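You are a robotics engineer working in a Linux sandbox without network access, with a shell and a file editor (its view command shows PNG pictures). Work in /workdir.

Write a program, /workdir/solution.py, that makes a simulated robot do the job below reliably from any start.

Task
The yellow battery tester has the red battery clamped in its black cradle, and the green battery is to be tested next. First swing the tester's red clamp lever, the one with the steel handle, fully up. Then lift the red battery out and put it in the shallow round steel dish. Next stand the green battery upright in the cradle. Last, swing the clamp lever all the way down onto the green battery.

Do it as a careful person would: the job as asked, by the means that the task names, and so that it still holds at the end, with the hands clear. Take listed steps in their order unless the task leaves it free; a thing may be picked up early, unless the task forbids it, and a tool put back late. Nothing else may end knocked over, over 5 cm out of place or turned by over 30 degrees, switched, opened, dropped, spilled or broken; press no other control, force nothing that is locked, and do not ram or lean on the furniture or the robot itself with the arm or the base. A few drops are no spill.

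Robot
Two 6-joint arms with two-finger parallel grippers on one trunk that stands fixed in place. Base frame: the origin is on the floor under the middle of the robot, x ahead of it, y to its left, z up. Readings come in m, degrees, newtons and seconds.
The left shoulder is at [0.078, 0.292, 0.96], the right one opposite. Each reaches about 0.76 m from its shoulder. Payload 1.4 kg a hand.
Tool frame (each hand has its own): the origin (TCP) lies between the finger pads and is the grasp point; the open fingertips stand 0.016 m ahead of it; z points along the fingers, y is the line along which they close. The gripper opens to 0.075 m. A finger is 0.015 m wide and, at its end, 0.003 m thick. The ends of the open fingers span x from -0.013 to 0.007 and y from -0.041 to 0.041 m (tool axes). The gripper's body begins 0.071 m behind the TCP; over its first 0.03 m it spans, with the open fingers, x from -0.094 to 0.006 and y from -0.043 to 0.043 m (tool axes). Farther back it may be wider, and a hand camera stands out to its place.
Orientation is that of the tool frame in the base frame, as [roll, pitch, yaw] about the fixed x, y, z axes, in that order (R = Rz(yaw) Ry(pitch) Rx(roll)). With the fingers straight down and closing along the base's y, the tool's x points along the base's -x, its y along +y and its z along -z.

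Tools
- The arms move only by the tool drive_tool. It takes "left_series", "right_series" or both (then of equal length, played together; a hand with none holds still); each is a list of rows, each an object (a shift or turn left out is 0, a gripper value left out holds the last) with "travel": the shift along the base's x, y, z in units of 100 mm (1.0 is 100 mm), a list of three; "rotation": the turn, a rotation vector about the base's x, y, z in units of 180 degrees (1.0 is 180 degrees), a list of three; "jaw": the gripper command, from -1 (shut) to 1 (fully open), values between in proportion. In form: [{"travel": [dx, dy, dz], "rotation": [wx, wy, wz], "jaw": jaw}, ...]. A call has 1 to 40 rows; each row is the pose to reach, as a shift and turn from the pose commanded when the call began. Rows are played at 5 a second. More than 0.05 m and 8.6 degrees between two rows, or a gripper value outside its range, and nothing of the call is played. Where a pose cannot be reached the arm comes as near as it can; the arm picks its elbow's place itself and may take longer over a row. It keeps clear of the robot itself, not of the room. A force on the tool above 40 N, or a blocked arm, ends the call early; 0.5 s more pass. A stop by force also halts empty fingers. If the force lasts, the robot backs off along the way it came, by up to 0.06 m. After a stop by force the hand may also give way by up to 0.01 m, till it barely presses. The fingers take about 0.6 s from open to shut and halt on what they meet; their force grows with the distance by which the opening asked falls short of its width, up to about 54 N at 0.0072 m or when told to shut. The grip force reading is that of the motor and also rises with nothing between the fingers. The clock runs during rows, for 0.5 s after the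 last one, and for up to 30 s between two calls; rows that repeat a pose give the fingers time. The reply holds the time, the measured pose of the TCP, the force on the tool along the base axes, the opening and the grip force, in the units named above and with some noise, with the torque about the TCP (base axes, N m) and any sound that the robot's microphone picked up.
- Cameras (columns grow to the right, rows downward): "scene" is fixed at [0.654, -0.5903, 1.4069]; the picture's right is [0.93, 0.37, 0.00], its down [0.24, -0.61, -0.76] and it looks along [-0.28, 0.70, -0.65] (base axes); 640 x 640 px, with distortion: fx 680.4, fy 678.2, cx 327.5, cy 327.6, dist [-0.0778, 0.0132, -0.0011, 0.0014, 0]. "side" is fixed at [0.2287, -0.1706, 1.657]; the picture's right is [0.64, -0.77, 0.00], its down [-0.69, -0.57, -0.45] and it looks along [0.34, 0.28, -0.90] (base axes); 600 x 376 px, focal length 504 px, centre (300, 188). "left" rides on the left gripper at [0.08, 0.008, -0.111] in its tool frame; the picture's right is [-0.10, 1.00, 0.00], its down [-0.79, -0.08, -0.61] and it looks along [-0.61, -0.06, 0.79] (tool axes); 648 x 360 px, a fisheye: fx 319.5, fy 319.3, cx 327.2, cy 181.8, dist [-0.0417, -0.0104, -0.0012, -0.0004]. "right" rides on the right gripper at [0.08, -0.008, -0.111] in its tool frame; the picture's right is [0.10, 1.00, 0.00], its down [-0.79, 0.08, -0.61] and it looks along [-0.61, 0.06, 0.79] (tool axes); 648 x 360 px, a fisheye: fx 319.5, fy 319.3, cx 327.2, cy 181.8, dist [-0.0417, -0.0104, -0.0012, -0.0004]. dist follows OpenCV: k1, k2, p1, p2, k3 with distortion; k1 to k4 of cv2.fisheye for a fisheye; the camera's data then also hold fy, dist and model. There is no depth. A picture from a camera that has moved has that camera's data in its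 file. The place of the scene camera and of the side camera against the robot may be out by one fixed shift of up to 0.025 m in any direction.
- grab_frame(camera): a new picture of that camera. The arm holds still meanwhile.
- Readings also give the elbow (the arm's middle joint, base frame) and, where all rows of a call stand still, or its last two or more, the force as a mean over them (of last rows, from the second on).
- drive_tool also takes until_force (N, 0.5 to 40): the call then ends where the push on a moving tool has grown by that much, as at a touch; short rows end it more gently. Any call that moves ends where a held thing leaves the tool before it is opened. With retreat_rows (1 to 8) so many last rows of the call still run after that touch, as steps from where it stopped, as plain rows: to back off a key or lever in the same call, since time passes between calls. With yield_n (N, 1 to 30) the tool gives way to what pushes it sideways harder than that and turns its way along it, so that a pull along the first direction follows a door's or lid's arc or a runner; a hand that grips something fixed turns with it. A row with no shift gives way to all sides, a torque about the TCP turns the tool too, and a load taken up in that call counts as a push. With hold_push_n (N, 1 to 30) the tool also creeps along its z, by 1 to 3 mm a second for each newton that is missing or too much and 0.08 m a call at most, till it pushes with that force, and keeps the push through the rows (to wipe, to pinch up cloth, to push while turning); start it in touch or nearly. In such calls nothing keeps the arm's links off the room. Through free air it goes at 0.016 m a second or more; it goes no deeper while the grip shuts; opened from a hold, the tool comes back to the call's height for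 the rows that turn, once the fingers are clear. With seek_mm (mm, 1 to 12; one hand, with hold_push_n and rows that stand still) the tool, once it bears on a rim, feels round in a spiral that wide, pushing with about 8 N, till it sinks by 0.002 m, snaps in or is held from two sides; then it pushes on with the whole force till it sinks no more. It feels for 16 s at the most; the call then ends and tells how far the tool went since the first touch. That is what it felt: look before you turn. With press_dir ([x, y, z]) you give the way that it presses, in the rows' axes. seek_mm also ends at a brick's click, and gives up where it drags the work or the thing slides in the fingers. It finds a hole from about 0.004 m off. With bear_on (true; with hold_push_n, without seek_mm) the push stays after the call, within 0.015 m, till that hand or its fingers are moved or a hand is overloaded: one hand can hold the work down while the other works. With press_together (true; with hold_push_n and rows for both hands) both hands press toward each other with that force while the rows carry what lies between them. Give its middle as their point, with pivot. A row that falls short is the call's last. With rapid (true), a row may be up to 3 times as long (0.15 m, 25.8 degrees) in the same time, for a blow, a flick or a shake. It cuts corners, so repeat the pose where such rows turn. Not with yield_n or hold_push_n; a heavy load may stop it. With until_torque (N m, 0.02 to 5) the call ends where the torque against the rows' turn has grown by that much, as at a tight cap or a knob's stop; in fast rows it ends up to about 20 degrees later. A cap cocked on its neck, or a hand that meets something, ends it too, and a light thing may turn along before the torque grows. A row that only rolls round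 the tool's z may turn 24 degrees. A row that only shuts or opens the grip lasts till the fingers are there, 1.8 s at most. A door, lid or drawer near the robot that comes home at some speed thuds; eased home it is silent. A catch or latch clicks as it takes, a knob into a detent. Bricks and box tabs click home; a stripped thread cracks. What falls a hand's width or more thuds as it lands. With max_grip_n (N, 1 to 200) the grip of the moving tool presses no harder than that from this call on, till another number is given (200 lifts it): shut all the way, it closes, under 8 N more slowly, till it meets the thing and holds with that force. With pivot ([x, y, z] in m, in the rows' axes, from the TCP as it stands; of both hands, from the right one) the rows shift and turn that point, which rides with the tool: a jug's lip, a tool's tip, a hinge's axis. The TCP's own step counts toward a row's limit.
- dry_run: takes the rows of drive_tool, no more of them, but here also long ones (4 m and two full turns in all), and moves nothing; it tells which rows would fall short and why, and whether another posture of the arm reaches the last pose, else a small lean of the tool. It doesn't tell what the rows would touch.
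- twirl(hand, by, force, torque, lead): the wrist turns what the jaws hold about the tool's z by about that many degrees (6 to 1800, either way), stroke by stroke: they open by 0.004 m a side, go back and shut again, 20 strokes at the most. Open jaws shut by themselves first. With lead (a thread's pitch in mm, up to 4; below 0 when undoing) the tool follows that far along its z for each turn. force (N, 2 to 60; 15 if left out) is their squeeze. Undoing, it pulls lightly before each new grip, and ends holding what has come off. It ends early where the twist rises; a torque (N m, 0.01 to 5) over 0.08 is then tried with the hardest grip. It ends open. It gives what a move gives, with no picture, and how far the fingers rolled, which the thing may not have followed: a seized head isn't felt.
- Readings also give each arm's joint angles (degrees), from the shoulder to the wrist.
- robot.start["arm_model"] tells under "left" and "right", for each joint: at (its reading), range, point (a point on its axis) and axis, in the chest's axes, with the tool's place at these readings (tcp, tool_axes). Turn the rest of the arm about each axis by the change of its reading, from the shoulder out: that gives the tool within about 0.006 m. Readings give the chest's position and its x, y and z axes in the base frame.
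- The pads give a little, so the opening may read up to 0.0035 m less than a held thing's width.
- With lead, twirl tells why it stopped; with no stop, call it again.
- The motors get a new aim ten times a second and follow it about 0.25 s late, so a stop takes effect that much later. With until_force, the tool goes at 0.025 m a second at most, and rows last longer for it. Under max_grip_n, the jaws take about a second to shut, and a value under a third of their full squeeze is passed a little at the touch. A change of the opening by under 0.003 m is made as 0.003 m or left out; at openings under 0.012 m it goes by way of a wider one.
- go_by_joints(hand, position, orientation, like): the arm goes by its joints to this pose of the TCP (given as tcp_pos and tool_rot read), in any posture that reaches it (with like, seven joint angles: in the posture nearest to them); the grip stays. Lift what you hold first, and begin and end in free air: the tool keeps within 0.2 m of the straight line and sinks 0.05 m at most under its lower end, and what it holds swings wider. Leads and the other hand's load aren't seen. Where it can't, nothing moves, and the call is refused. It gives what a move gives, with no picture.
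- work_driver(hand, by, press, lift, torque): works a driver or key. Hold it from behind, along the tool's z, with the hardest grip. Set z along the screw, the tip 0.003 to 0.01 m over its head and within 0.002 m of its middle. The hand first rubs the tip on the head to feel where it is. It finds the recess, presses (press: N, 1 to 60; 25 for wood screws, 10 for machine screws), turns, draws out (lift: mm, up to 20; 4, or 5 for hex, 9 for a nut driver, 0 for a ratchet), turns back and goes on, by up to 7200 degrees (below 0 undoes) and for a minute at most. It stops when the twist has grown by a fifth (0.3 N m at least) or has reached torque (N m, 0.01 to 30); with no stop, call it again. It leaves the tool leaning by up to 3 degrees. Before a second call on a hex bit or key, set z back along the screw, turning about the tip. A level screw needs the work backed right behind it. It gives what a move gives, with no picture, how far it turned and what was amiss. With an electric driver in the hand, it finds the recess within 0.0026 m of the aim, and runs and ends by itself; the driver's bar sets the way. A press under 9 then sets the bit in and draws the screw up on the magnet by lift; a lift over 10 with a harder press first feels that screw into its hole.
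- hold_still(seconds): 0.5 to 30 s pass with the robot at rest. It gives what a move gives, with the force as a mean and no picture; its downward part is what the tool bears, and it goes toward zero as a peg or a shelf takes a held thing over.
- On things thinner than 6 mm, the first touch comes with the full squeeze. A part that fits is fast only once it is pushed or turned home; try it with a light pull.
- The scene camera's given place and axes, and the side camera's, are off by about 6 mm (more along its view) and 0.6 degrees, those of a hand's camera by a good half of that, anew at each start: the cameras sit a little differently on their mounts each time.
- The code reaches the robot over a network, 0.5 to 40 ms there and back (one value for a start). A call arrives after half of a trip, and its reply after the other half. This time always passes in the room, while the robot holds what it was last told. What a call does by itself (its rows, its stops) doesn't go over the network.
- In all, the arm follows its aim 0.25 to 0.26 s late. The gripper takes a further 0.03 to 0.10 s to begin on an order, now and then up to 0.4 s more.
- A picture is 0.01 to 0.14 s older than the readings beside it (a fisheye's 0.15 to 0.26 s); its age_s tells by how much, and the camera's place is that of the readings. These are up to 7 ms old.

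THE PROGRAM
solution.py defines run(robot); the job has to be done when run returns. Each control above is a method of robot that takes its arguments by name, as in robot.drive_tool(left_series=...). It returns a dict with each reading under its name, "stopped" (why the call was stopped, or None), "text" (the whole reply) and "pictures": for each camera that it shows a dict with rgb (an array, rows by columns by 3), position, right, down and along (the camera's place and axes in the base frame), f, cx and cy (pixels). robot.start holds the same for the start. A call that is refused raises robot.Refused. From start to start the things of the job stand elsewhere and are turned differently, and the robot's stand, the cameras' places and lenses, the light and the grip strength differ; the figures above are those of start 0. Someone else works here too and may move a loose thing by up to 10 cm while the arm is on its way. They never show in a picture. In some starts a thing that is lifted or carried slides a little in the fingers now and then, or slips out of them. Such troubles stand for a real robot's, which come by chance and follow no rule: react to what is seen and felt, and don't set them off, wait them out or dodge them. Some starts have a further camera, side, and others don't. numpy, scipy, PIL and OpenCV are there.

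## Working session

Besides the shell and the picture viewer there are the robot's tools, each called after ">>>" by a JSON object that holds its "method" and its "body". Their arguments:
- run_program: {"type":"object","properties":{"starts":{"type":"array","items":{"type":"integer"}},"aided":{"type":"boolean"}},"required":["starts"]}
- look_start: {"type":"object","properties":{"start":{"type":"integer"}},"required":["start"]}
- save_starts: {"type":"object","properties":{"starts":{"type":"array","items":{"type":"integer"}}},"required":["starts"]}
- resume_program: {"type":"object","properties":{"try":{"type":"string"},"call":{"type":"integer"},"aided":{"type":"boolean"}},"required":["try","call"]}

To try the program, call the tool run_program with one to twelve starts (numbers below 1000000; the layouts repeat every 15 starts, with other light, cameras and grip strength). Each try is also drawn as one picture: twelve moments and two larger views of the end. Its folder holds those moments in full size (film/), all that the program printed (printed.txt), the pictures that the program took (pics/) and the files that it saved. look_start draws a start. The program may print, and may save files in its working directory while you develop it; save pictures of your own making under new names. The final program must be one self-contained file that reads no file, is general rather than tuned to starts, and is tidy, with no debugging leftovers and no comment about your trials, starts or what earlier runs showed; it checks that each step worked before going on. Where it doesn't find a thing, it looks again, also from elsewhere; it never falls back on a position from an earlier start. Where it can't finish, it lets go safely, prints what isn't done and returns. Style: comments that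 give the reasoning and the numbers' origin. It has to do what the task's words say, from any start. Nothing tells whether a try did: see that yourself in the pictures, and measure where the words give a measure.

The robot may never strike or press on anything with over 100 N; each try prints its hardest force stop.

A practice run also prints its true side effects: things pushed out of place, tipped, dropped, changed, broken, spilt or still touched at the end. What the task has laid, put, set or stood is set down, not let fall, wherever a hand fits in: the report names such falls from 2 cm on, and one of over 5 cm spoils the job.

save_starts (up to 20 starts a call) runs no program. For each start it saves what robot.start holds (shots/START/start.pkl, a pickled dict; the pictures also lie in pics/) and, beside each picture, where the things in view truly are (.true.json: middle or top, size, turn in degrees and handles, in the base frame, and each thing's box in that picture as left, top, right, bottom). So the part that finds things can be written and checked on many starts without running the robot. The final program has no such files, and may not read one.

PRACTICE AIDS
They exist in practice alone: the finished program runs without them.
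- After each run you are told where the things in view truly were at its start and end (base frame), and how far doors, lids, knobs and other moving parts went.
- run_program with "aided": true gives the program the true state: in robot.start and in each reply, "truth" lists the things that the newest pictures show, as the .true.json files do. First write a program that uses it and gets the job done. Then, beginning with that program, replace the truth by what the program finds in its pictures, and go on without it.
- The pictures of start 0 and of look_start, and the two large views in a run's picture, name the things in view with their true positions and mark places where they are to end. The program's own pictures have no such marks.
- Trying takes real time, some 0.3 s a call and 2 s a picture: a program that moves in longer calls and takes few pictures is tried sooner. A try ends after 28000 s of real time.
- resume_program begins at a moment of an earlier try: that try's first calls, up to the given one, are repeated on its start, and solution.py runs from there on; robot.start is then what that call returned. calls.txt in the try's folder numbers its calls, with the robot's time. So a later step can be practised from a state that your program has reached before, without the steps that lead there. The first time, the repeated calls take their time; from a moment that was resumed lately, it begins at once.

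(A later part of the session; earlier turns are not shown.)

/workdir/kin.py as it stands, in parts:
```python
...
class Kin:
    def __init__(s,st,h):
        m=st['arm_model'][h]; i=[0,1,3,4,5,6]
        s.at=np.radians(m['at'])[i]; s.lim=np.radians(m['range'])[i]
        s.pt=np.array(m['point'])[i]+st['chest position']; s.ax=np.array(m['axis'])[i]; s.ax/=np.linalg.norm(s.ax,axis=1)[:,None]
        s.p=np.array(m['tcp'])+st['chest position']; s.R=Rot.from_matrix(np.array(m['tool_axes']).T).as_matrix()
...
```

View /workdir/v/a.png

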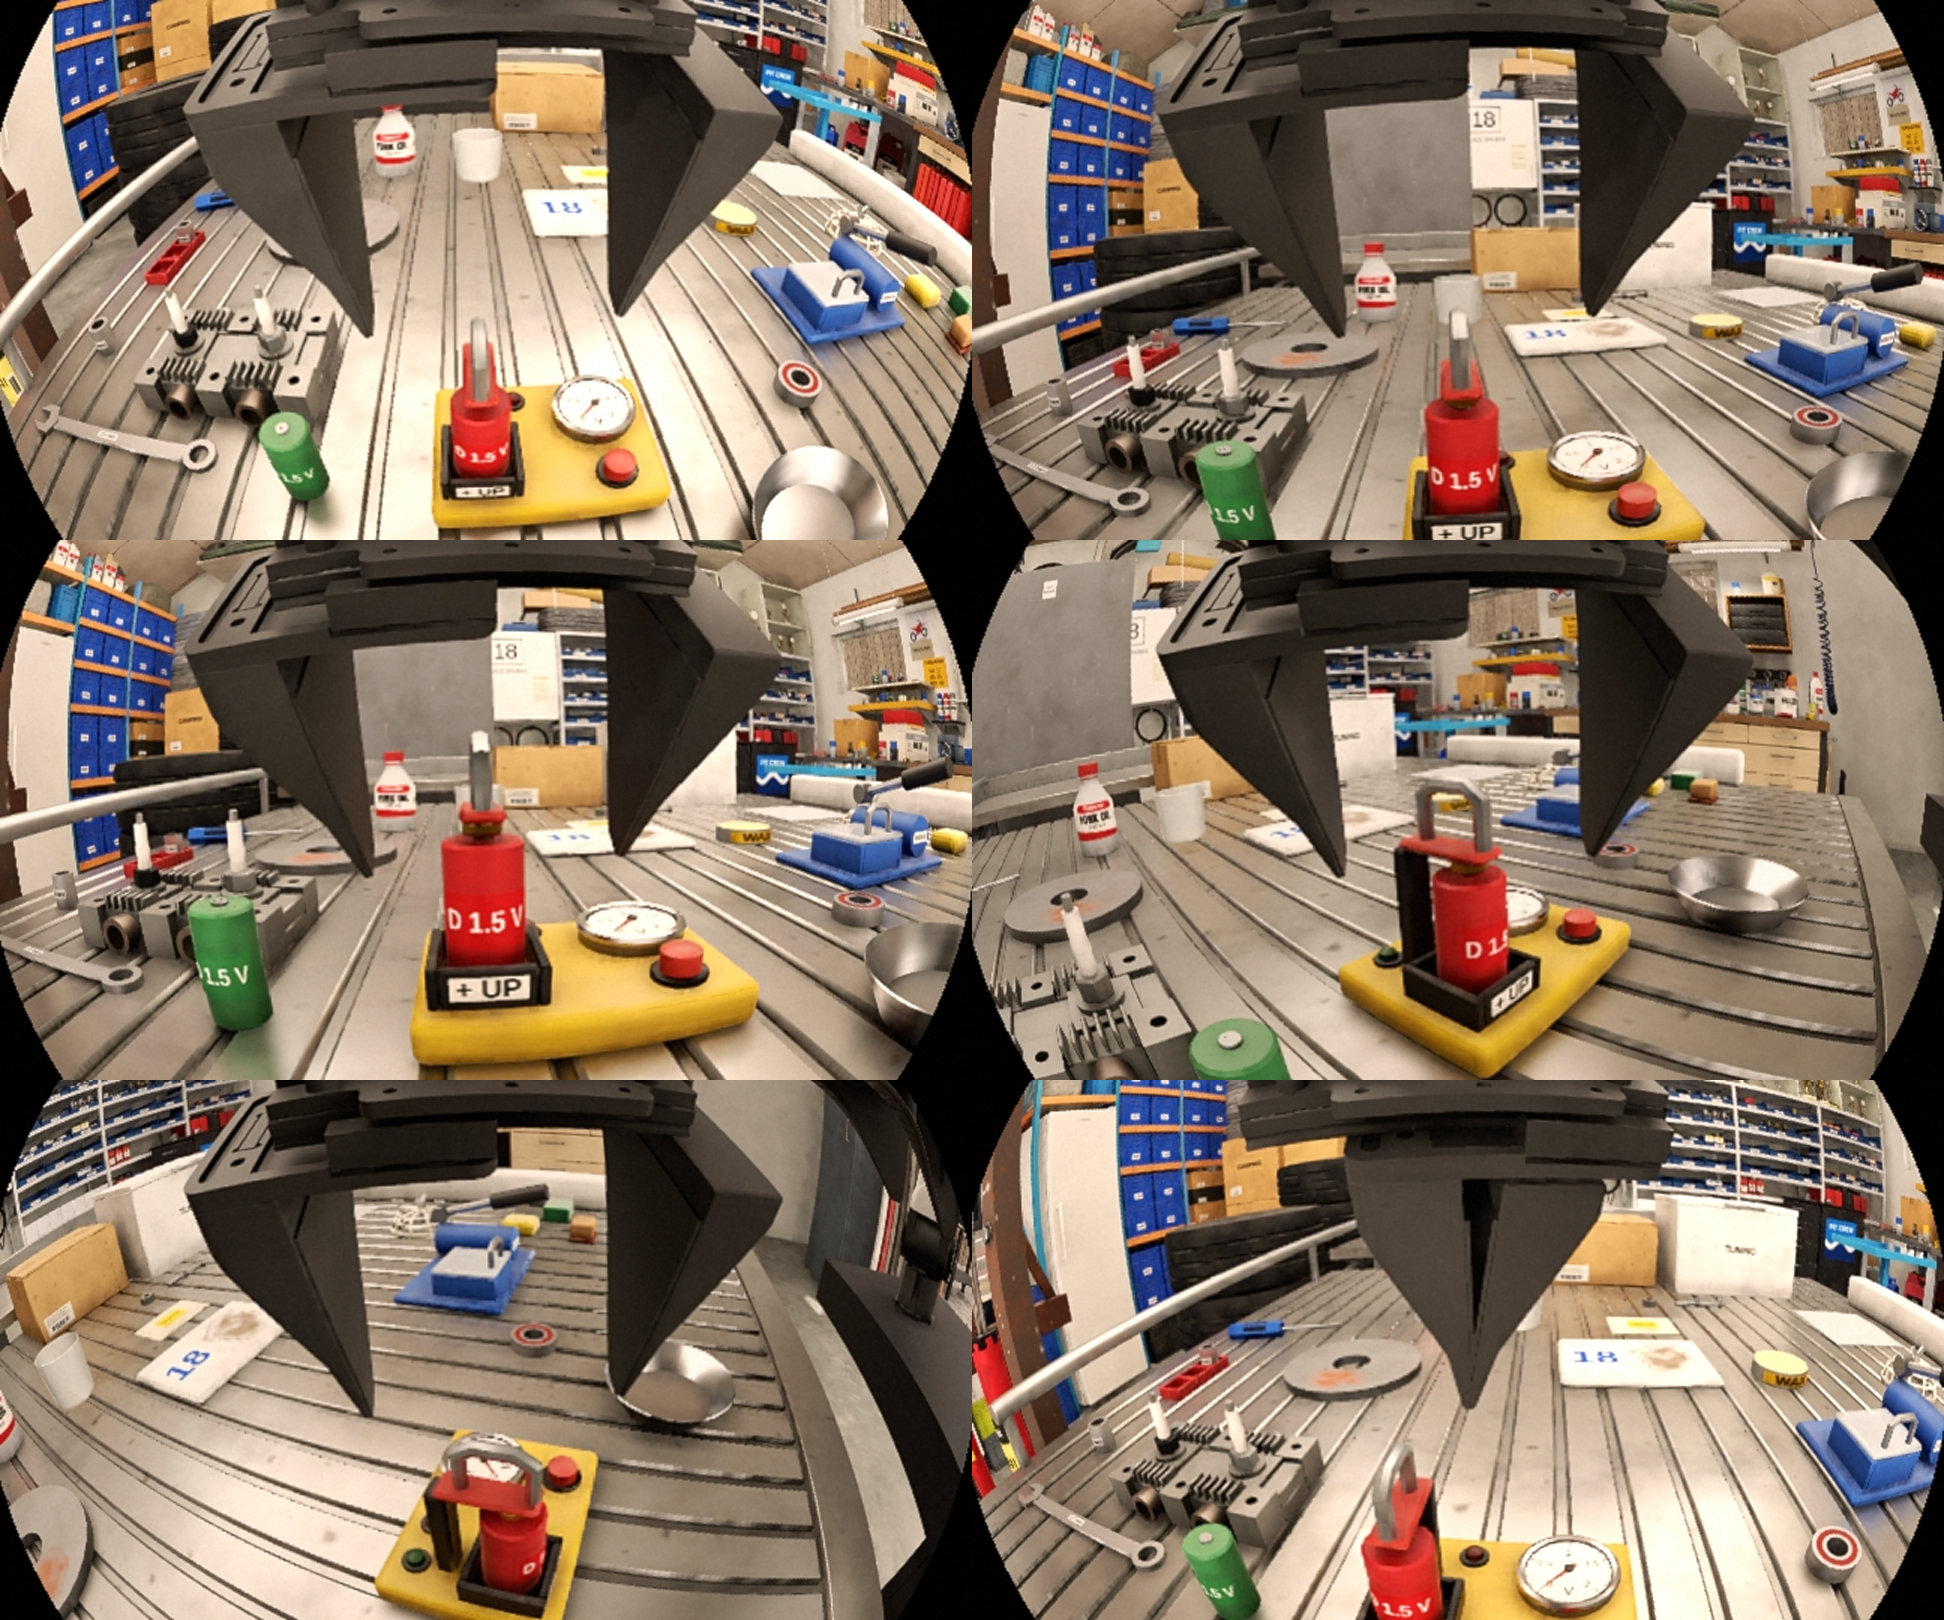

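View /workdir/v/b.png

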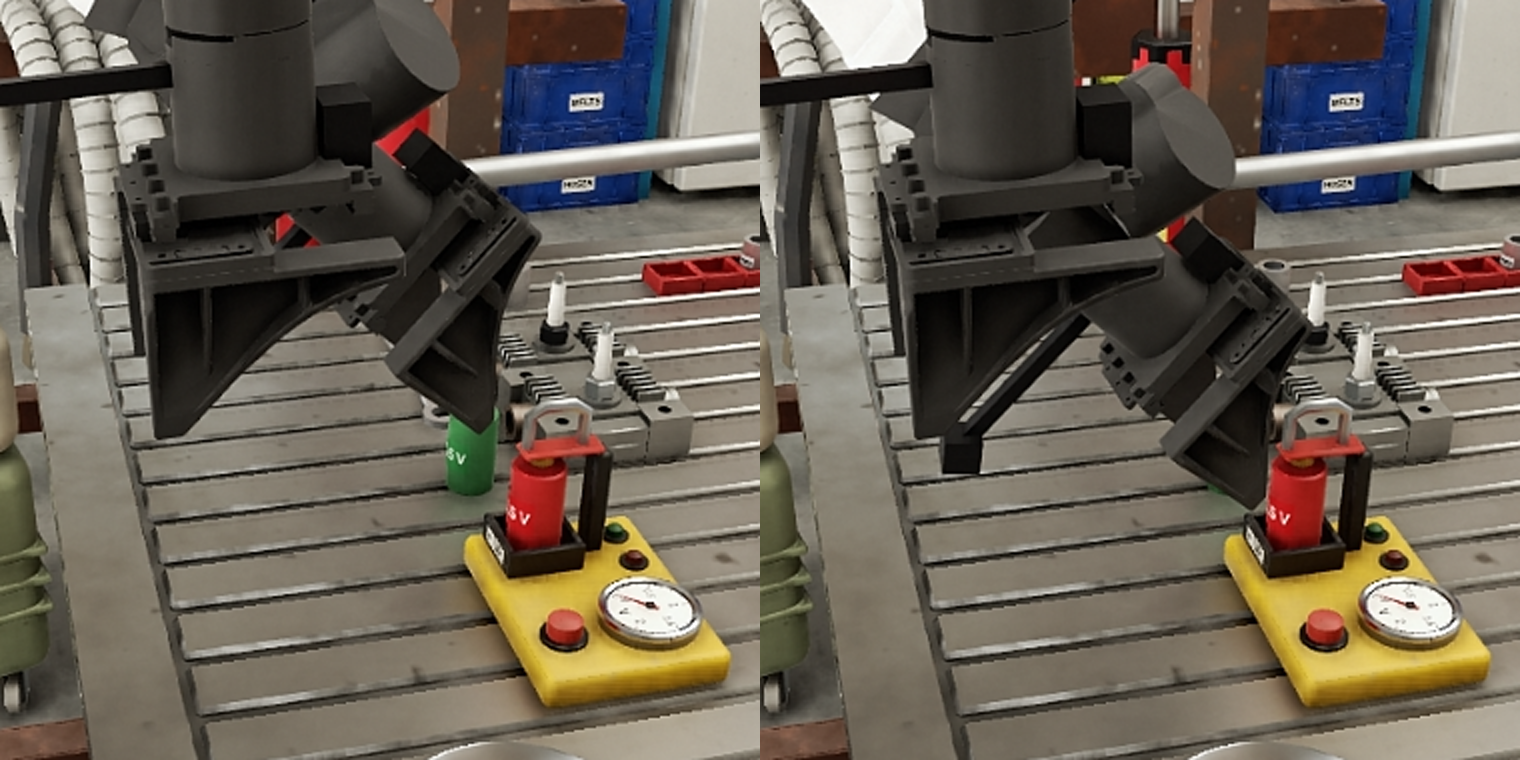

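```bash
cd /workdir; mkdir -p parts; cat > parts/10_geom.py <<'E'
import cv2
import numpy as np
from scipy.ndimage import gaussian_filter1d, map_coordinates
from scipy.spatial import ConvexHull
from scipy.spatial.transform import Rotation

# ---------------------------------------------------------------- poses (4 x 4 matrices)

UP = np.array([0.0, 0.0, 1.0])


def pose(position=(0, 0, 0), rotation=np.eye(3)):
    T = np.eye(4)
    T[:3, :3], T[:3, 3] = rotation, position
    return T


def turn(axes, degrees):
    return Rotation.from_euler(axes, degrees, degrees=True).as_matrix()


def spin(vector):
    return Rotation.from_rotvec(vector).as_matrix()


def spin_of(R):
    return Rotation.from_matrix(R).as_rotvec()


def inv(T):
    return pose(-T[:3, :3].T @ T[:3, 3], T[:3, :3].T)


def apply(T, points):
    return np.asarray(points, float) @ T[:3, :3].T + T[:3, 3]


def shifted(T, by):
    return pose(T[:3, 3] + by, T[:3, :3])


def unit(v):
    return v / (np.linalg.norm(v, axis=-1, keepdims=True) + 1e-12)


def bearing(v):
    return np.degrees(np.arctan2(v[1], v[0]))


def wrap(degrees):
    return (degrees + 180) % 360 - 180


def gap(A, B):
    """Shift and rotation vector that take pose A to pose B."""
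    return B[:3, 3] - A[:3, 3], spin_of(B[:3, :3] @ A[:3, :3].T)


def hand_pose(position, tilt, yaw):
    """Fingers closing level, leaning `tilt` degrees from straight down toward the bearing `yaw`."""
    return pose(position, turn("z", yaw) @ turn("y", 180 - tilt))

E
cat > parts/30_view.py <<'E'

# ---------------------------------------------------------------- pictures


class View:
    """One picture with its lens, its place and a map of each paint's strength."""

    def __init__(self, picture):
        self.rgb = np.asarray(picture["rgb"], np.float32)
        axes = np.array([picture["right"], picture["down"], picture["along"]], float).T
        self.T = pose(picture["position"], Rotation.from_matrix(axes).as_matrix())
        self.f = np.array([picture["f"], picture.get("fy", picture["f"])], float)
        self.centre = np.array([picture["cx"], picture["cy"]], float)
        self.fisheye = picture.get("model") == "fisheye"
        self.dist = np.array(picture.get("dist", np.zeros(5)), float)
        self.size = np.array(self.rgb.shape[1::-1])
        self.blockers = []  # (solids, pose) of what is known to stand in the way

        # Most of the room is grey, so the middling colour of the paler pixels is the cast.
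        flat = self.rgb[::4, ::4].reshape(-1, 3)
        top = flat.max(1)
        pale = flat[(top > 50) & (top < 245) & (flat.min(1) > 0.6 * top)]
        if len(pale) > 100:
            self.rgb = self.rgb / np.median(pale / pale.mean(1, keepdims=True), axis=0).astype(np.float32)
        r, g, b = np.moveaxis(cv2.GaussianBlur(self.rgb, (0, 0), 0.6), 2, 0)
        top = np.maximum(np.maximum(r, g), b)
        self.grey = (r + g + b) / 3
        # Differences of channels are linear in a blurred edge's mix, which keeps the edge in place.
        self.paint = {"yellow": np.minimum(r, g) - b, "red": r - np.maximum(g, b),
                      "green": g - np.maximum(r, b), "dark": -self.grey}
        self.mask = {"yellow": (self.paint["yellow"] > 0.33 * top + 5) & (g > 0.68 * r) & (g < 1.1 * r),
                     "red": self.paint["red"] > 0.36 * top + 5,
                     "green": self.paint["green"] > 0.15 * top + 4}

    def pixels(self, points):
        """Pixels of points given in the camera's axes."""
        x, y, z = np.moveaxis(points, -1, 0)
        k = self.dist
        if self.fisheye:
            r = np.hypot(x, y) + 1e-12
            t = np.minimum(np.arctan2(r, z), 1.5)
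            s = t * (1 + t**2 * (k[0] + t**2 * (k[1] + t**2 * (k[2] + t**2 * k[3])))) / r
            u, v = s * x, s * y
        else:
            z = np.maximum(z, 0.5 * np.hypot(x, y) + 1e-9)  # the lens formula folds back far outside
            x, y = x / z, y / z
            r2 = x * x + y * y
            s = 1 + r2 * (k[0] + r2 * (k[1] + r2 * k[4]))
            u = s * x + 2 * k[2] * x * y + k[3] * (r2 + 2 * x * x)
            v = s * y + k[2] * (r2 + 2 * y * y) + 2 * k[3] * x * y
        return np.stack([u, v], -1) * self.f + self.centre

    def rays(self, pixels):
        """Directions of pixels in the camera's axes."""
        K = np.array([[self.f[0], 0, self.centre[0]], [0, self.f[1], self.centre[1]], [0, 0, 1]])
        undistort = cv2.fisheye.undistortPoints if self.fisheye else cv2.undistortPoints
        flat = undistort(np.asarray(pixels, float).reshape(-1, 1, 2), K, self.dist).reshape(-1, 2)
        return unit(np.c_[flat, np.ones(len(flat))])

    def project(self, points):
        return self.pixels(apply(inv(self.T), points))

    def on_level(self, pixel, height):
        """Where a pixel's ray comes down to that height, or None if it doesn't."""
        ray = self.T[:3, :3] @ self.rays(pixel)[0]
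        reach = (height - self.T[2, 3]) / min(ray[2], -1e-9)
        return self.T[:3, 3] + reach * ray if 0.03 < reach < 2.5 else None

    def inside(self, pixels, margin=2):
        ok = ((pixels >= margin) & (pixels <= self.size - 1 - margin)).all(-1)
        if self.fisheye:  # the lens's circle ends at about one focal length from the centre
            ok &= np.linalg.norm((pixels - self.centre) / self.f, axis=-1) < 0.98
        return ok

    def first_hit(self, placed, pixels):
        """For each pixel the index of the nearest of these (solid, pose) pairs; -1 for none."""
        rays = self.rays(pixels) @ self.T[:3, :3].T
        nearest, index = np.full(len(rays), np.inf), np.full(len(rays), -1)
        for i, (solid, T) in enumerate(placed):
            depth = solid.depth(apply(inv(T), self.T[:3, 3]), rays @ T[:3, :3])
            index[depth < nearest] = i
            nearest = np.minimum(nearest, depth)
        return index

    def scene(self, solids, T, others=()):
        return [(s, P) for group, P in [(solids, T), *others, *self.blockers] for s in group]

    def outline(self, solid, T, spacing):
        """Points on a solid's outline: ends of their edge, share along it, pixels, outward normals."""
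        corners = apply(inv(self.T) @ T, solid.corners)
        if corners[:, 2].min() < 0.004:
            return None
        a = cv2.convexHull((1000 * corners[:, :2] / corners[:, 2:]).astype(np.float32), returnPoints=False)[:, 0]
        b = np.roll(a, -1)
        ends = np.r_[0, np.cumsum(np.linalg.norm(self.pixels(corners[b]) - self.pixels(corners[a]), axis=1))]
        along = np.arange(spacing / 2, min(ends[-1], 3000), spacing)
        if len(along) < 3:
            return None
        k = np.searchsorted(ends, along) - 1
        share = ((along - ends[k]) / (ends[k + 1] - ends[k]))[:, None]
        a, b = a[k], b[k]
        points = corners[a] + share * (corners[b] - corners[a])
        pixels = self.pixels(points)
        tangent = unit(self.pixels(points + 1e-4 * unit(corners[b] - corners[a])) - pixels)
        return a, b, share, pixels, np.c_[tangent[:, 1], -tangent[:, 0]]

    def edges(self, solids, T, others=(), spacing=3.0):
        """The paint edges that a thing at T would show: points on it, normals, and the paint inside."""
        placed = self.scene(solids, T, others)
        paints = np.array([s.paint for s, _ in placed] + ["room"])
        rows = []
        for i, solid in enumerate(solids):
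            line = self.outline(solid, T, spacing) if solid.paint != "unknown" else None
            if line is not None:
                a, b, share, pixels, normals = line
                points = solid.corners[a] + share * (solid.corners[b] - solid.corners[a])
                rows.append(np.c_[np.full(len(a), i), points, pixels, normals, a, b, share][self.inside(pixels, 4)])
        rows = np.vstack(rows) if rows else np.zeros((0, 11))
        if len(rows) == 0:
            return np.zeros((0, 3)), np.zeros((0, 2)), np.array([], str)
        own, points, pixels, normals = rows[:, 0].astype(int), rows[:, 1:4], rows[:, 4:6], rows[:, 6:8]
        probes = np.vstack([pixels + d * normals for d in (-2.5, -0.7, 0.7, 2.5)])
        hits = self.first_hit(placed, probes).reshape(4, -1)
        deep, inner, outer, far = paints[hits]
        inner_shows, outer_shows = np.isin(inner, PAINTS), np.isin(outer, PAINTS)
        keep = (hits[1] == own) & (inner != outer) & (deep == inner) & (far == outer) & (outer != "unknown")
        keep &= inner_shows | outer_shows
        normals = np.where(inner_shows[:, None], normals, -normals)
        self.dev = rows[keep]
        return points[keep], normals[keep], np.where(inner_shows, inner, outer)[keep]

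    def find_edges(self, pixels, normals, paints, reach):
        """Offsets along the normals at which each paint ends, and which of them were found."""
        steps = np.arange(-reach - 3, reach + 3.01, 0.5)
        where = pixels[:, None] + steps[None, :, None] * normals[:, None]
        offsets, found = np.zeros(len(pixels)), np.zeros(len(pixels), bool)
        for paint in set(paints):
            k = np.flatnonzero(paints == paint)
            at = [where[k, :, 1], where[k, :, 0]]
            fall = -gaussian_filter1d(map_coordinates(self.paint[paint], at, order=1, mode="nearest"),
                                      1.4, axis=1, order=1)
            worth = fall[:, 6:-6] * np.exp(-0.5 * (steps[6:-6] / reach) ** 2)
            if paint in self.mask:  # 1.5 px to each side: the paint must be there, and then be gone
                shown = map_coordinates(self.mask[paint].astype(np.float32), at, order=1, mode="nearest")
                worth *= (shown[:, 3:-9] > 0.3) * (1.25 - shown[:, 11:-1])
            j, n = worth.argmax(1) + 6, np.arange(len(k))
            before, peak, after = fall[n, j - 1], fall[n, j], fall[n, j + 1]
            bend = np.minimum(before - 2 * peak + after, -1e-6)
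            offsets[k] = steps[j] + 0.5 * np.clip(0.5 * (before - after) / bend, -1, 1)
            found[k] = (worth.max(1) > 0.3) & (peak > 1.5) & (peak >= before) & (peak >= after)
        return offsets, found

    def fit(self, solids, guess, slack, others=(), reaches=(14, 10, 7, 5, 3, 3, 2, 2), start=None):
        """Pose near `guess` at which a thing's paint edges lie on those of the picture.

        slack: how far the guess may be out, along (m) and about (degrees) the thing's own axes.
        Returns the pose, the share of its edges that are matched, and their number.
        """
        slack = np.r_[slack[:3], np.radians(slack[3:])]
        T = guess if start is None else start
        share = count = 0
        for reach in reaches:
            points, normals, paints = self.edges(solids, T, others)
            if len(points) < 8:
                return T, 0.0, 0
            pixels = self.project(apply(T, points))
            offsets, found = self.find_edges(pixels, normals, paints, reach)
            nudges = [pose(d[:3], spin(d[3:])) for d in 1e-5 * np.eye(6)]
            J = np.stack([((self.project(apply(T @ N, points)) - pixels) * normals).sum(1) / 1e-5
                          for N in nudges], 1)
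            astray = inv(guess) @ T
            astray = np.r_[astray[:3, 3], spin_of(astray[:3, :3])]
            step, scale = np.zeros(6), max(0.7, reach / 4)
            for _ in range(6):
                # Neighbouring points err together, so each counts as if it were 2 px uncertain.
                weight = found / (1 + ((offsets - J @ step) / scale) ** 2) / max(2.0, scale) ** 2
                step = np.linalg.solve(J.T @ (J * weight[:, None]) + np.diag(slack ** -2),
                                       J.T @ (weight * offsets) - astray / slack ** 2)
            T = T @ pose(step[:3], spin(step[3:]))
            count = int((found & (np.abs(offsets - J @ step) < 1.3)).sum())
            share = count / len(points)
        return T, share, count

E
cat > parts/20_solid.py <<'E'

# ---------------------------------------------------------------- shapes

PAINTS = ["yellow", "red", "green", "dark"]  # paints whose edges can be measured


class Solid:
    """A convex piece of one paint. "plain" shows no paint; "unknown" hides whatever is behind it."""

    def __init__(self, paint, corners):
        self.paint, self.corners = paint, np.asarray(corners, float)
        self.faces = np.unique(ConvexHull(self.corners).equations.round(7), axis=0)

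    def depth(self, origin, rays):
        """Distance along each ray to the solid; infinite where the ray misses it."""
        slope = rays @ self.faces[:, :3].T
        slope[slope == 0] = 1e-12
        t = -(self.faces[:, :3] @ origin + self.faces[:, 3]) / slope
        enter, leave = np.where(slope < 0, t, 0).max(1), np.where(slope > 0, t, np.inf).min(1)
        return np.where(enter < leave, enter, np.inf)


def block(paint, xs, ys, zs, radius=0.0):
    """A box between these limits, its edges rounded by `radius`."""
    centres = np.array([(x, y, z) for x in xs for y in ys for z in zs], float)
    if radius == 0:
        return Solid(paint, centres)
    outward = np.sign(centres - centres.mean(0))
    octant = unit(np.array([(i, j, 3 - i - j) for i in range(4) for j in range(4 - i)], float))
    return Solid(paint, (centres[:, None] + radius * outward[:, None] * (octant - 1)).reshape(-1, 3))


def drum(paint, x, y, *rings, sides=32):
    """A round upright piece from its (radius, height) rings."""
    angles = np.arange(sides) * 2 * np.pi / sides
    return Solid(paint, [(x + r * np.cos(a), y + r * np.sin(a), z) for r, z in rings for a in angles])

E
cat > dev.py <<'E'
import glob,json,pickle,sys,os
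for f in sorted(glob.glob('/workdir/parts/[0-8]*.py')): exec(compile(open(f).read(),f,'exec'))
np.set_printoptions(precision=4,suppress=True,linewidth=170)
def loadpic(path):
    p=json.load(open(path+'.json'));p['rgb']=cv2.imread(path+'.png')[:,:,::-1].copy();return p
def truth(s):
    T={}
    for f in glob.glob(f'/workdir/shots/{s%15}/pics/*.true.json'):
        for t in json.load(open(f))['things']:
            n=t['name']
            if n=='torch battery': n='red' if t['centre'][2]>0.82 else 'green'
            T[n]=np.array(t.get('centre',t.get('top')))
    return T
def draw(v,items,z=3,crop=None,flip=None,edges=False):
    im=cv2.resize(np.clip(v.rgb,0,255).astype(np.uint8)[:,:,::-1],None,fx=z,fy=z,interpolation=cv2.INTER_CUBIC)
    allp=[]
    for k,(solids,T) in enumerate(items):
        if edges:
            P,N,C=v.edges(solids,T,items[:k]+items[k+1:]); px=v.project(apply(T,P)) if len(P) else np.zeros((0,2))
        else:
            px=[v.outline(s,T,2.5) for s in solids]; px=np.vstack([l[3] for l in px if l is not None]+[np.zeros((0,2))])
        allp.append(px)
        for p in px: cv2.circle(im,tuple(((p+.5)*z-.5).round().astype(int).tolist()),1,[(255,255,0),(255,0,255),(0,255,0)][k%3],-1)
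    if crop=='auto':
        a=np.vstack(allp);c=(a.min(0)+a.max(0))/2;h=(a.max(0)-a.min(0)).max()/2+8;crop=(c[0]-h,c[1]-h,c[0]+h,c[1]+h)
    if crop is not None:
        x0,y0,x1,y1=[int(c*z) for c in crop];im=cv2.copyMakeBorder(im,900,900,900,900,cv2.BORDER_CONSTANT)[y0+900:y1+900,x0+900:x1+900]
    return im[::-1,::-1] if (v.fisheye if flip is None else flip) else im
def sheet(ims,cols,size,name='v/a.png',labels=None):
    ims=[np.ascontiguousarray(cv2.resize(i,size,interpolation=cv2.INTER_AREA)) for i in ims]
    if labels:
        for i,l in zip(ims,labels): cv2.putText(i,str(l),(4,16),0,0.55,(0,0,0),3);cv2.putText(i,str(l),(4,16),0,0.55,(0,255,255),1)
    while len(ims)%cols: ims.append(np.zeros_like(ims[0]))
    cv2.imwrite('/workdir/'+name,np.vstack([np.hstack(ims[i:i+cols]) for i in range(0,len(ims),cols)]))
E
cat > cal1.py <<'E'
from dev import *
P0=dict(bx0=-.034,bx1=.076,by0=-.119,by1=.031,bh=.024,br=.005,co=.023,ch=.042,px=.037,pa=.005,pb=.007,ph=.092,
 dx=.04,dy=-.078,dr=.028,dh=.032,ux=-.013,uy=-.084,ur=.009,uh=.037,cr=.0125,chh=.027,l1x=.055,l1y=.015,l2y=-.02,lr=.0075,lh=.026,
 rx=-.0005,ry=0.,rr=.0155,rh=.0855,lx0=-.051,lx1=.004,lw=.007,lz0=-.002,lz1=.002)
def model(p):
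    g=type('o',(),p)
    S=[block('yellow',(g.bx0,g.bx1),(g.by0,g.by1),(0,g.bh),g.br)]
    i=.019
    S+=[block('plain',(-g.co,-i),(-g.co,g.co),(g.bh,g.ch)),block('plain',(i,g.co),(-g.co,g.co),(g.bh,g.ch)),block('plain',(-g.co,g.co),(-g.co,-i),(g.bh,g.ch)),block('plain',(-g.co,g.co),(i,g.co),(g.bh,g.ch)),block('plain',(-i,i),(-i,i),(g.bh,.027))]
    S+=[block('plain',(g.px-g.pa,g.px+g.pa),(-g.pb,g.pb),(g.bh,g.ph)),drum('plain',g.dx,g.dy,(g.dr,g.bh),(g.dr,g.dh)),drum('plain',g.ux,g.uy,(g.cr,g.bh),(g.cr,g.chh)),drum('red',g.ux,g.uy,(g.ur,g.chh),(g.ur,g.uh))]
    S+=[drum('plain',g.l1x,y,(g.lr,g.bh),(g.lr,g.lh),(.003,.031),sides=16) for y in (g.l1y,g.l2y)]
    S+=[drum('red',g.rx,g.ry,(g.rr,.027),(g.rr,g.rh-.001),(g.rr-.001,g.rh))]
    S+=[block('red',(.037+g.lx0,.037+g.lx1),(-g.lw,g.lw),(.094+g.lz0,.094+g.lz1))]
    S+=[block('unknown',(-.014,.03),(-.003,.003),(.096,.127))]
    return S
def coarse(v,S,T):
    m=v.mask['yellow'];uv=v.project(apply(T,[(.021,-.044,.02)]))[0]
    n,lab,st,cen=cv2.connectedComponentsWithStats(cv2.morphologyEx(m.astype(np.uint8),cv2.MORPH_CLOSE,np.ones((5,5))))
    k=max(range(1,n),key=lambda k:st[k,4]/(30+np.linalg.norm(cen[k]-uv))**2)
    ys,xs=np.mgrid[0:v.size[1]:3,0:v.size[0]:3];px=np.c_[xs.ravel(),ys.ravel()];px=px[np.linalg.norm(px-uv,axis=1)<200]
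    for _ in range(3):
        h=v.first_hit(v.scene(S,T),px);c=px[h==0].mean(0)
        a,b=v.rays([c,cen[k]]);Q=pose(rotation=spin(np.cross(a,b)));T=v.T@Q@inv(v.T)@T
    return T
def views():
    V=[]
    for n in ('003','011','015','019','023','026','007'): V.append((f'runs/002_start11/pics/{n}_left',11))
    for s in (1,2,3,5,7,9,11,13,14): V.append((f'shots/{s}/pics/000_scene',s))
    out=[]
    for f,s in V:
        v=View(loadpic(f));c=truth(s)['battery tester cradle'];G=pose((c[0],c[1],.78));out.append([v,G,G])
    return out
if __name__=='__main__':
    V=views();S=model(P0);ims=[]
    for v,G,_ in V:
        T,sh,n=v.fit(S,G,np.array([.02,.02,.02,5,5,5]),start=coarse(v,S,G));print(sh,n,(T-G)[:3,3],np.degrees(spin_of(T[:3,:3])))
        ims.append(draw(v,[(S,T)],4,'auto'))
    sheet([ims[i] for i in (0,1,2,3,7,9)],3,(620,620))
E
python3 cal1.py
```

```text
0.39067055393586003 134 [-0.0038 -0.0007 -0.006 ] [ 0.1257  1.3501 -2.9078]
0.30455635491606714 127 [ 0.0039  0.0003 -0.0027] [ 1.5099 -7.3591 -3.0651]
0.30368098159509205 99 [-0.0009 -0.001  -0.0068] [ 0.3939 -0.626  -2.1556]
0.44816053511705684 134 [-0.0043  0.0013 -0.0024] [ 0.8988  0.7067 -3.1353]
0.0035587188612099642 1 [-0.0372 -0.0118  0.    ] [ 0.8609 -2.7793 -0.6998]
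0.09142857142857143 16 [-0.0074  0.0218 -0.0003] [ 1.2682 -0.5228 -0.8846]
0.3346153846153846 87 [-0.0022  0.001  -0.0065] [ 2.3067  1.1757 -1.3211]
0.5273311897106109 164 [ 0.0018 -0.0032 -0.0023] [-0.9284 -0.9455  0.8298]
0.49691358024691357 161 [-0.0106 -0.0053  0.0071] [-0.4178 -0.3487  0.3962]
0.4169014084507042 148 [ 0.0086 -0.0083  0.0052] [ 1.3113 -0.196  -0.2685]
0.4160206718346253 161 [-0.0055 -0.0109  0.0004] [ 1.1005  0.2029 -0.3416]
0.47107438016528924 171 [ 0.007   0.0029 -0.0008] [-0.6332 -1.5357  0.2658]
0.4370860927152318 132 [-0.0155 -0.0029  0.0074] [-0.7041 -0.9001  0.4489]
0.4749034749034749 123 [0.0114 0.0136 0.011 ] [-0.6518 -1.2146 -0.5635]
0.5017182130584192 146 [0.0137 0.0089 0.0009] [-1.0911 -1.1781 -0.5119]
0.46107784431137727 154 [ 0.0042  0.0002 -0.0086] [-0.8589 -0.6893 -0.0927]
```

View /workdir/v/a.png

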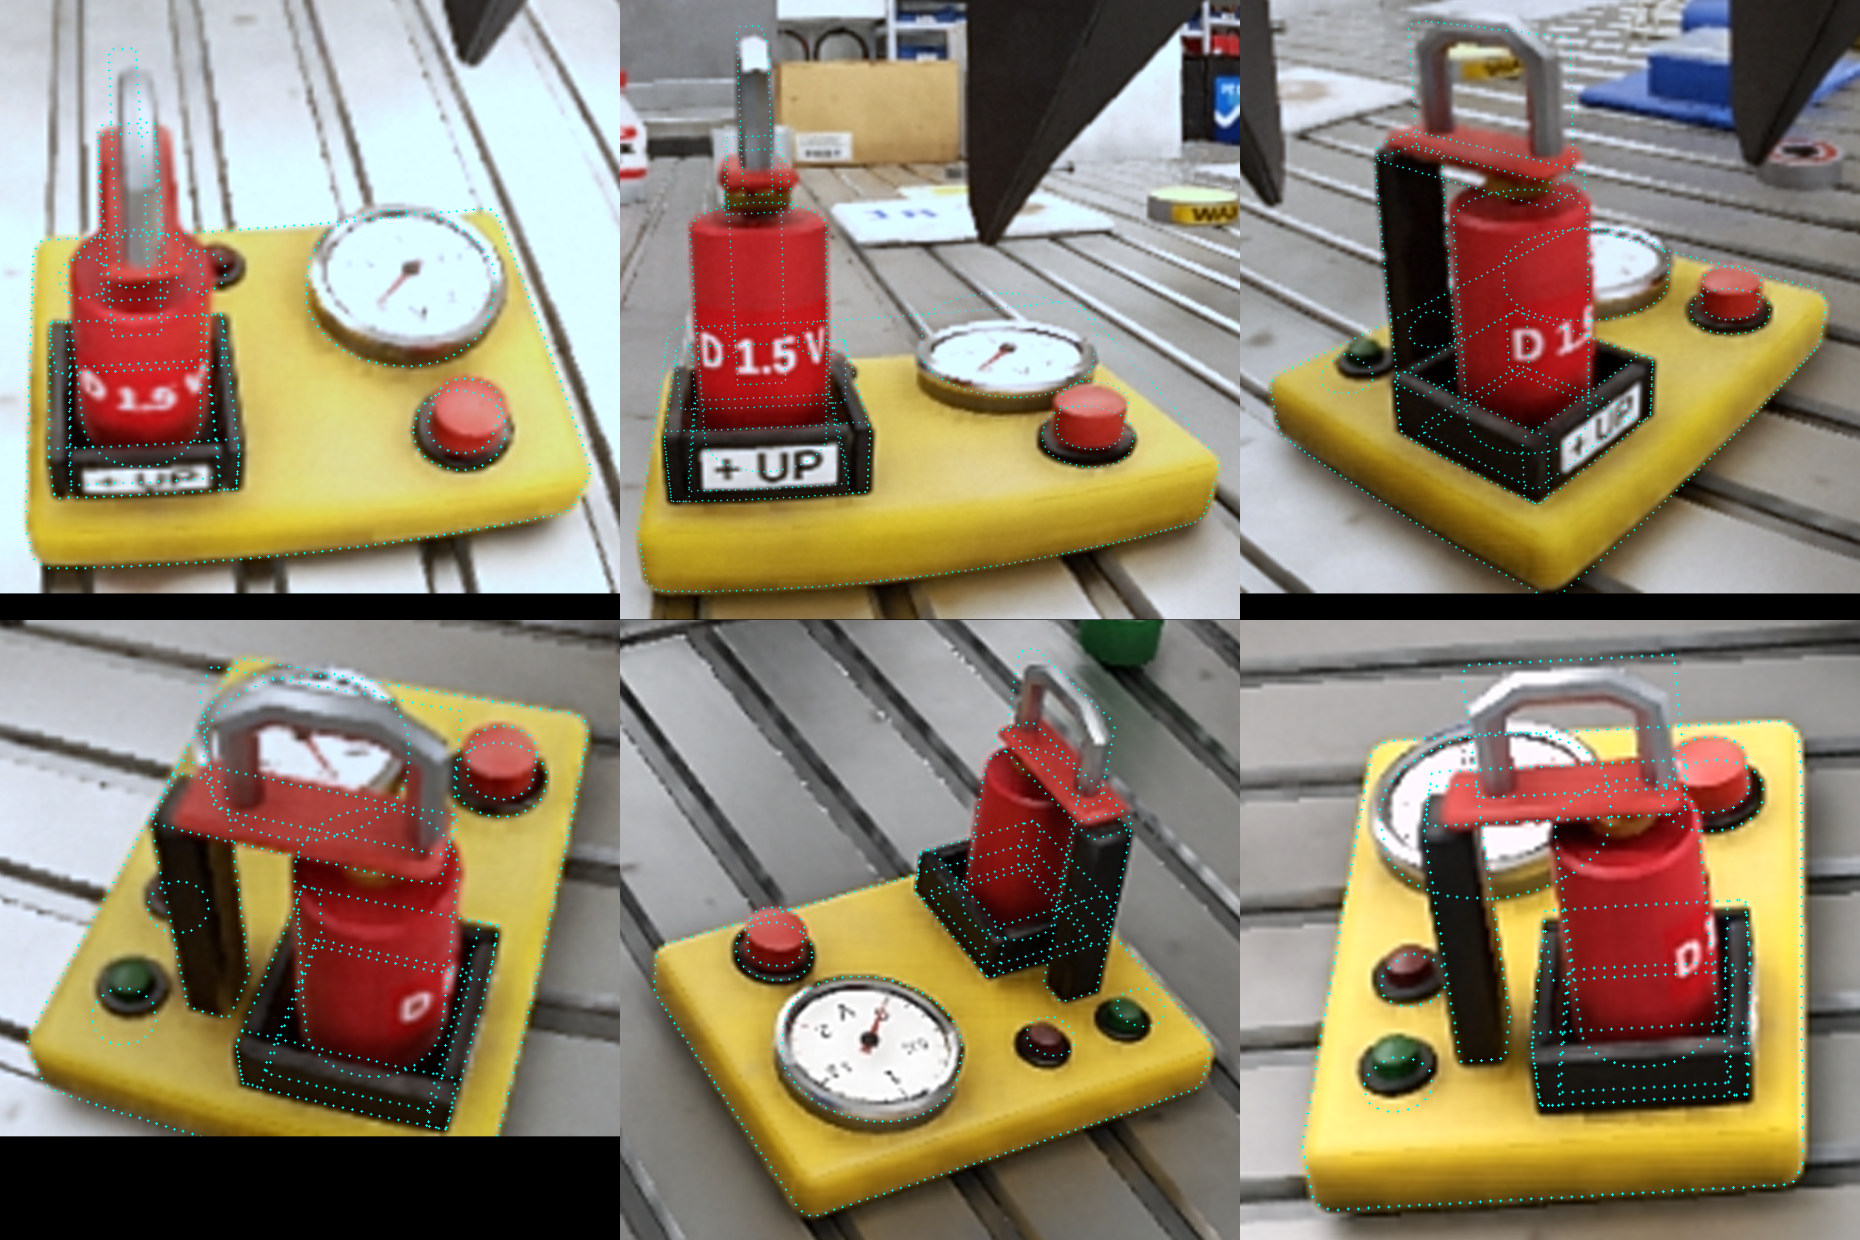

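```bash
cd /workdir; cat > cal2.py <<'E'
from cal1 import *
V=[x for i,x in enumerate(views()) if i not in (4,5)]
p=dict(P0);p.update(l1x=.056,l1y=.010,l2y=-.016,bh=.022,lr=.008,lh=.025,ch=.041)
S=model(p)
for x in V: x[2]=x[0].fit(S,x[1],np.array([.02,.02,.02,1.5,1.5,5]),start=coarse(x[0],S,x[1]))[0]
keys=list(p);nk=len(keys)
sig=np.array([.0003 if k in('bx0','bx1','by0','by1','ux','uy','uh','ph') else .003 for k in keys])
for it,reach in enumerate([8,8,6,6,5,4,4,3,3,3,2,2,2,2]):
    S=model(p);D=[]
    for k in keys:
        q=dict(p);q[k]+=1e-5;D.append([(b.corners-a.corners)/1e-5 for a,b in zip(S,model(q))])
    n=nk+6*len(V);H=np.zeros((n,n));g=np.zeros(n);st=[]
    H[:nk,:nk]+=np.diag(sig**-2);g[:nk]-=np.array([p[k]-P0[k] for k in keys])/sig**2
    for i,(v,G,T) in enumerate(V):
        P,N,C=v.edges(S,T);rows=v.dev;px=v.project(apply(T,P));off,fo=v.find_edges(px,N,C,reach)
        J=np.zeros((len(P),n))
        for j,d in enumerate(1e-5*np.eye(6)): J[:,nk+6*i+j]=((v.project(apply(T@pose(d[:3],spin(d[3:])),P))-px)*N).sum(1)/1e-5
        for j in range(nk):
            dP=np.array([D[j][int(r[0])][int(r[8])]*(1-r[10])+D[j][int(r[0])][int(r[9])]*r[10] for r in rows])
            J[:,j]=((v.project(apply(T,P+1e-5*dP))-px)*N).sum(1)/1e-5
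        w=fo/(1+(off/max(.7,reach/3))**2)
        H+=J.T@(J*w[:,None]);g+=J.T@(w*off)
        s=slice(nk+6*i,nk+6*i+6);H[s,s]+=np.diag(np.array([.02,.02,.02,.05,.05,.05])**-2)
        st.append((round(float((fo&(abs(off)<1.3)).mean()),2),round(float(np.median(off[fo])),2)))
    d=np.linalg.solve(H,g)
    for j,k in enumerate(keys):p[k]+=d[j]
    for i,x in enumerate(V): e=d[nk+6*i:nk+6*i+6];x[2]=x[2]@pose(e[:3],spin(e[3:]))
print(st);print({k:round(float(x)*1000,1) for k,x in p.items()})
for v,G,T in V: print((T-G)[:3,3],np.degrees(spin_of(T[:3,:3])))
pickle.dump((p,[x[2] for x in V]),open('cal.pkl','wb'))
S=model(p);sheet([draw(V[i][0],[(S,V[i][2])],4,'auto',edges=True) for i in (0,1,2,3,5,7)],3,(620,620))
E
python3 cal2.py
```

```text
[(0.65, 0.02), (0.47, -0.04), (0.53, 0.05), (0.65, 0.02), (0.58, -0.02), (0.79, -0.03), (0.77, -0.0), (0.67, -0.0), (0.66, -0.0), (0.8, -0.04), (0.74, -0.01), (0.74, -0.03), (0.72, 0.05), (0.79, 0.01)]
{'bx0': -34.2, 'bx1': 75.9, 'by0': -119.2, 'by1': 30.9, 'bh': 22.4, 'br': 5.9, 'co': 23.8, 'ch': 39.3, 'px': 37.4, 'pa': 5.2, 'pb': 6.9, 'ph': 92.0, 'dx': 40.9, 'dy': -79.2, 'dr': 29.3, 'dh': 31.5, 'ux': -12.3, 'uy': -84.4, 'ur': 9.7, 'uh': 36.0, 'cr': 13.4, 'chh': 25.6, 'l1x': 56.2, 'l1y': 6.0, 'l2y': -24.0, 'lr': 8.8, 'lh': 24.1, 'rx': -0.4, 'ry': -0.0, 'rr': 16.4, 'rh': 85.3, 'lx0': -50.3, 'lx1': -0.0, 'lw': 8.7, 'lz0': -0.1, 'lz1': 2.0}
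[-0.0045 -0.0005 -0.0021] [ 1.4051  1.3161 -2.9744]
[-0.0007  0.0012 -0.004 ] [ 2.3972  1.2096 -1.8453]
[-0.0014 -0.0001 -0.0041] [ 1.4069 -0.1339 -2.2739]
[-0.004   0.0012 -0.0014] [ 0.3372 -0.0674 -3.1388]
[-0.0023  0.0016 -0.0039] [ 2.371   1.5073 -2.144 ]
[ 0.0054 -0.005   0.0034] [-0.0932 -0.2419  0.3099]
[-0.009  -0.007   0.0126] [0.4608 0.2466 0.1225]
[ 0.0084 -0.0063  0.0071] [ 0.3973 -0.1856 -0.1169]
[-0.0051 -0.0095  0.0026] [ 0.2446 -0.0843 -0.2118]
[0.0091 0.0009 0.005 ] [ 0.1368 -0.6462 -0.0411]
[-0.0127 -0.0053  0.0132] [0.1761 0.0475 0.1528]
[0.0093 0.0103 0.0164] [ 0.5429 -0.6026 -0.6662]
[0.0125 0.0065 0.006 ] [-0.0445 -0.4212 -0.3586]
[ 0.0068 -0.0022 -0.0025] [-0.2675  0.09   -0.3667]
```

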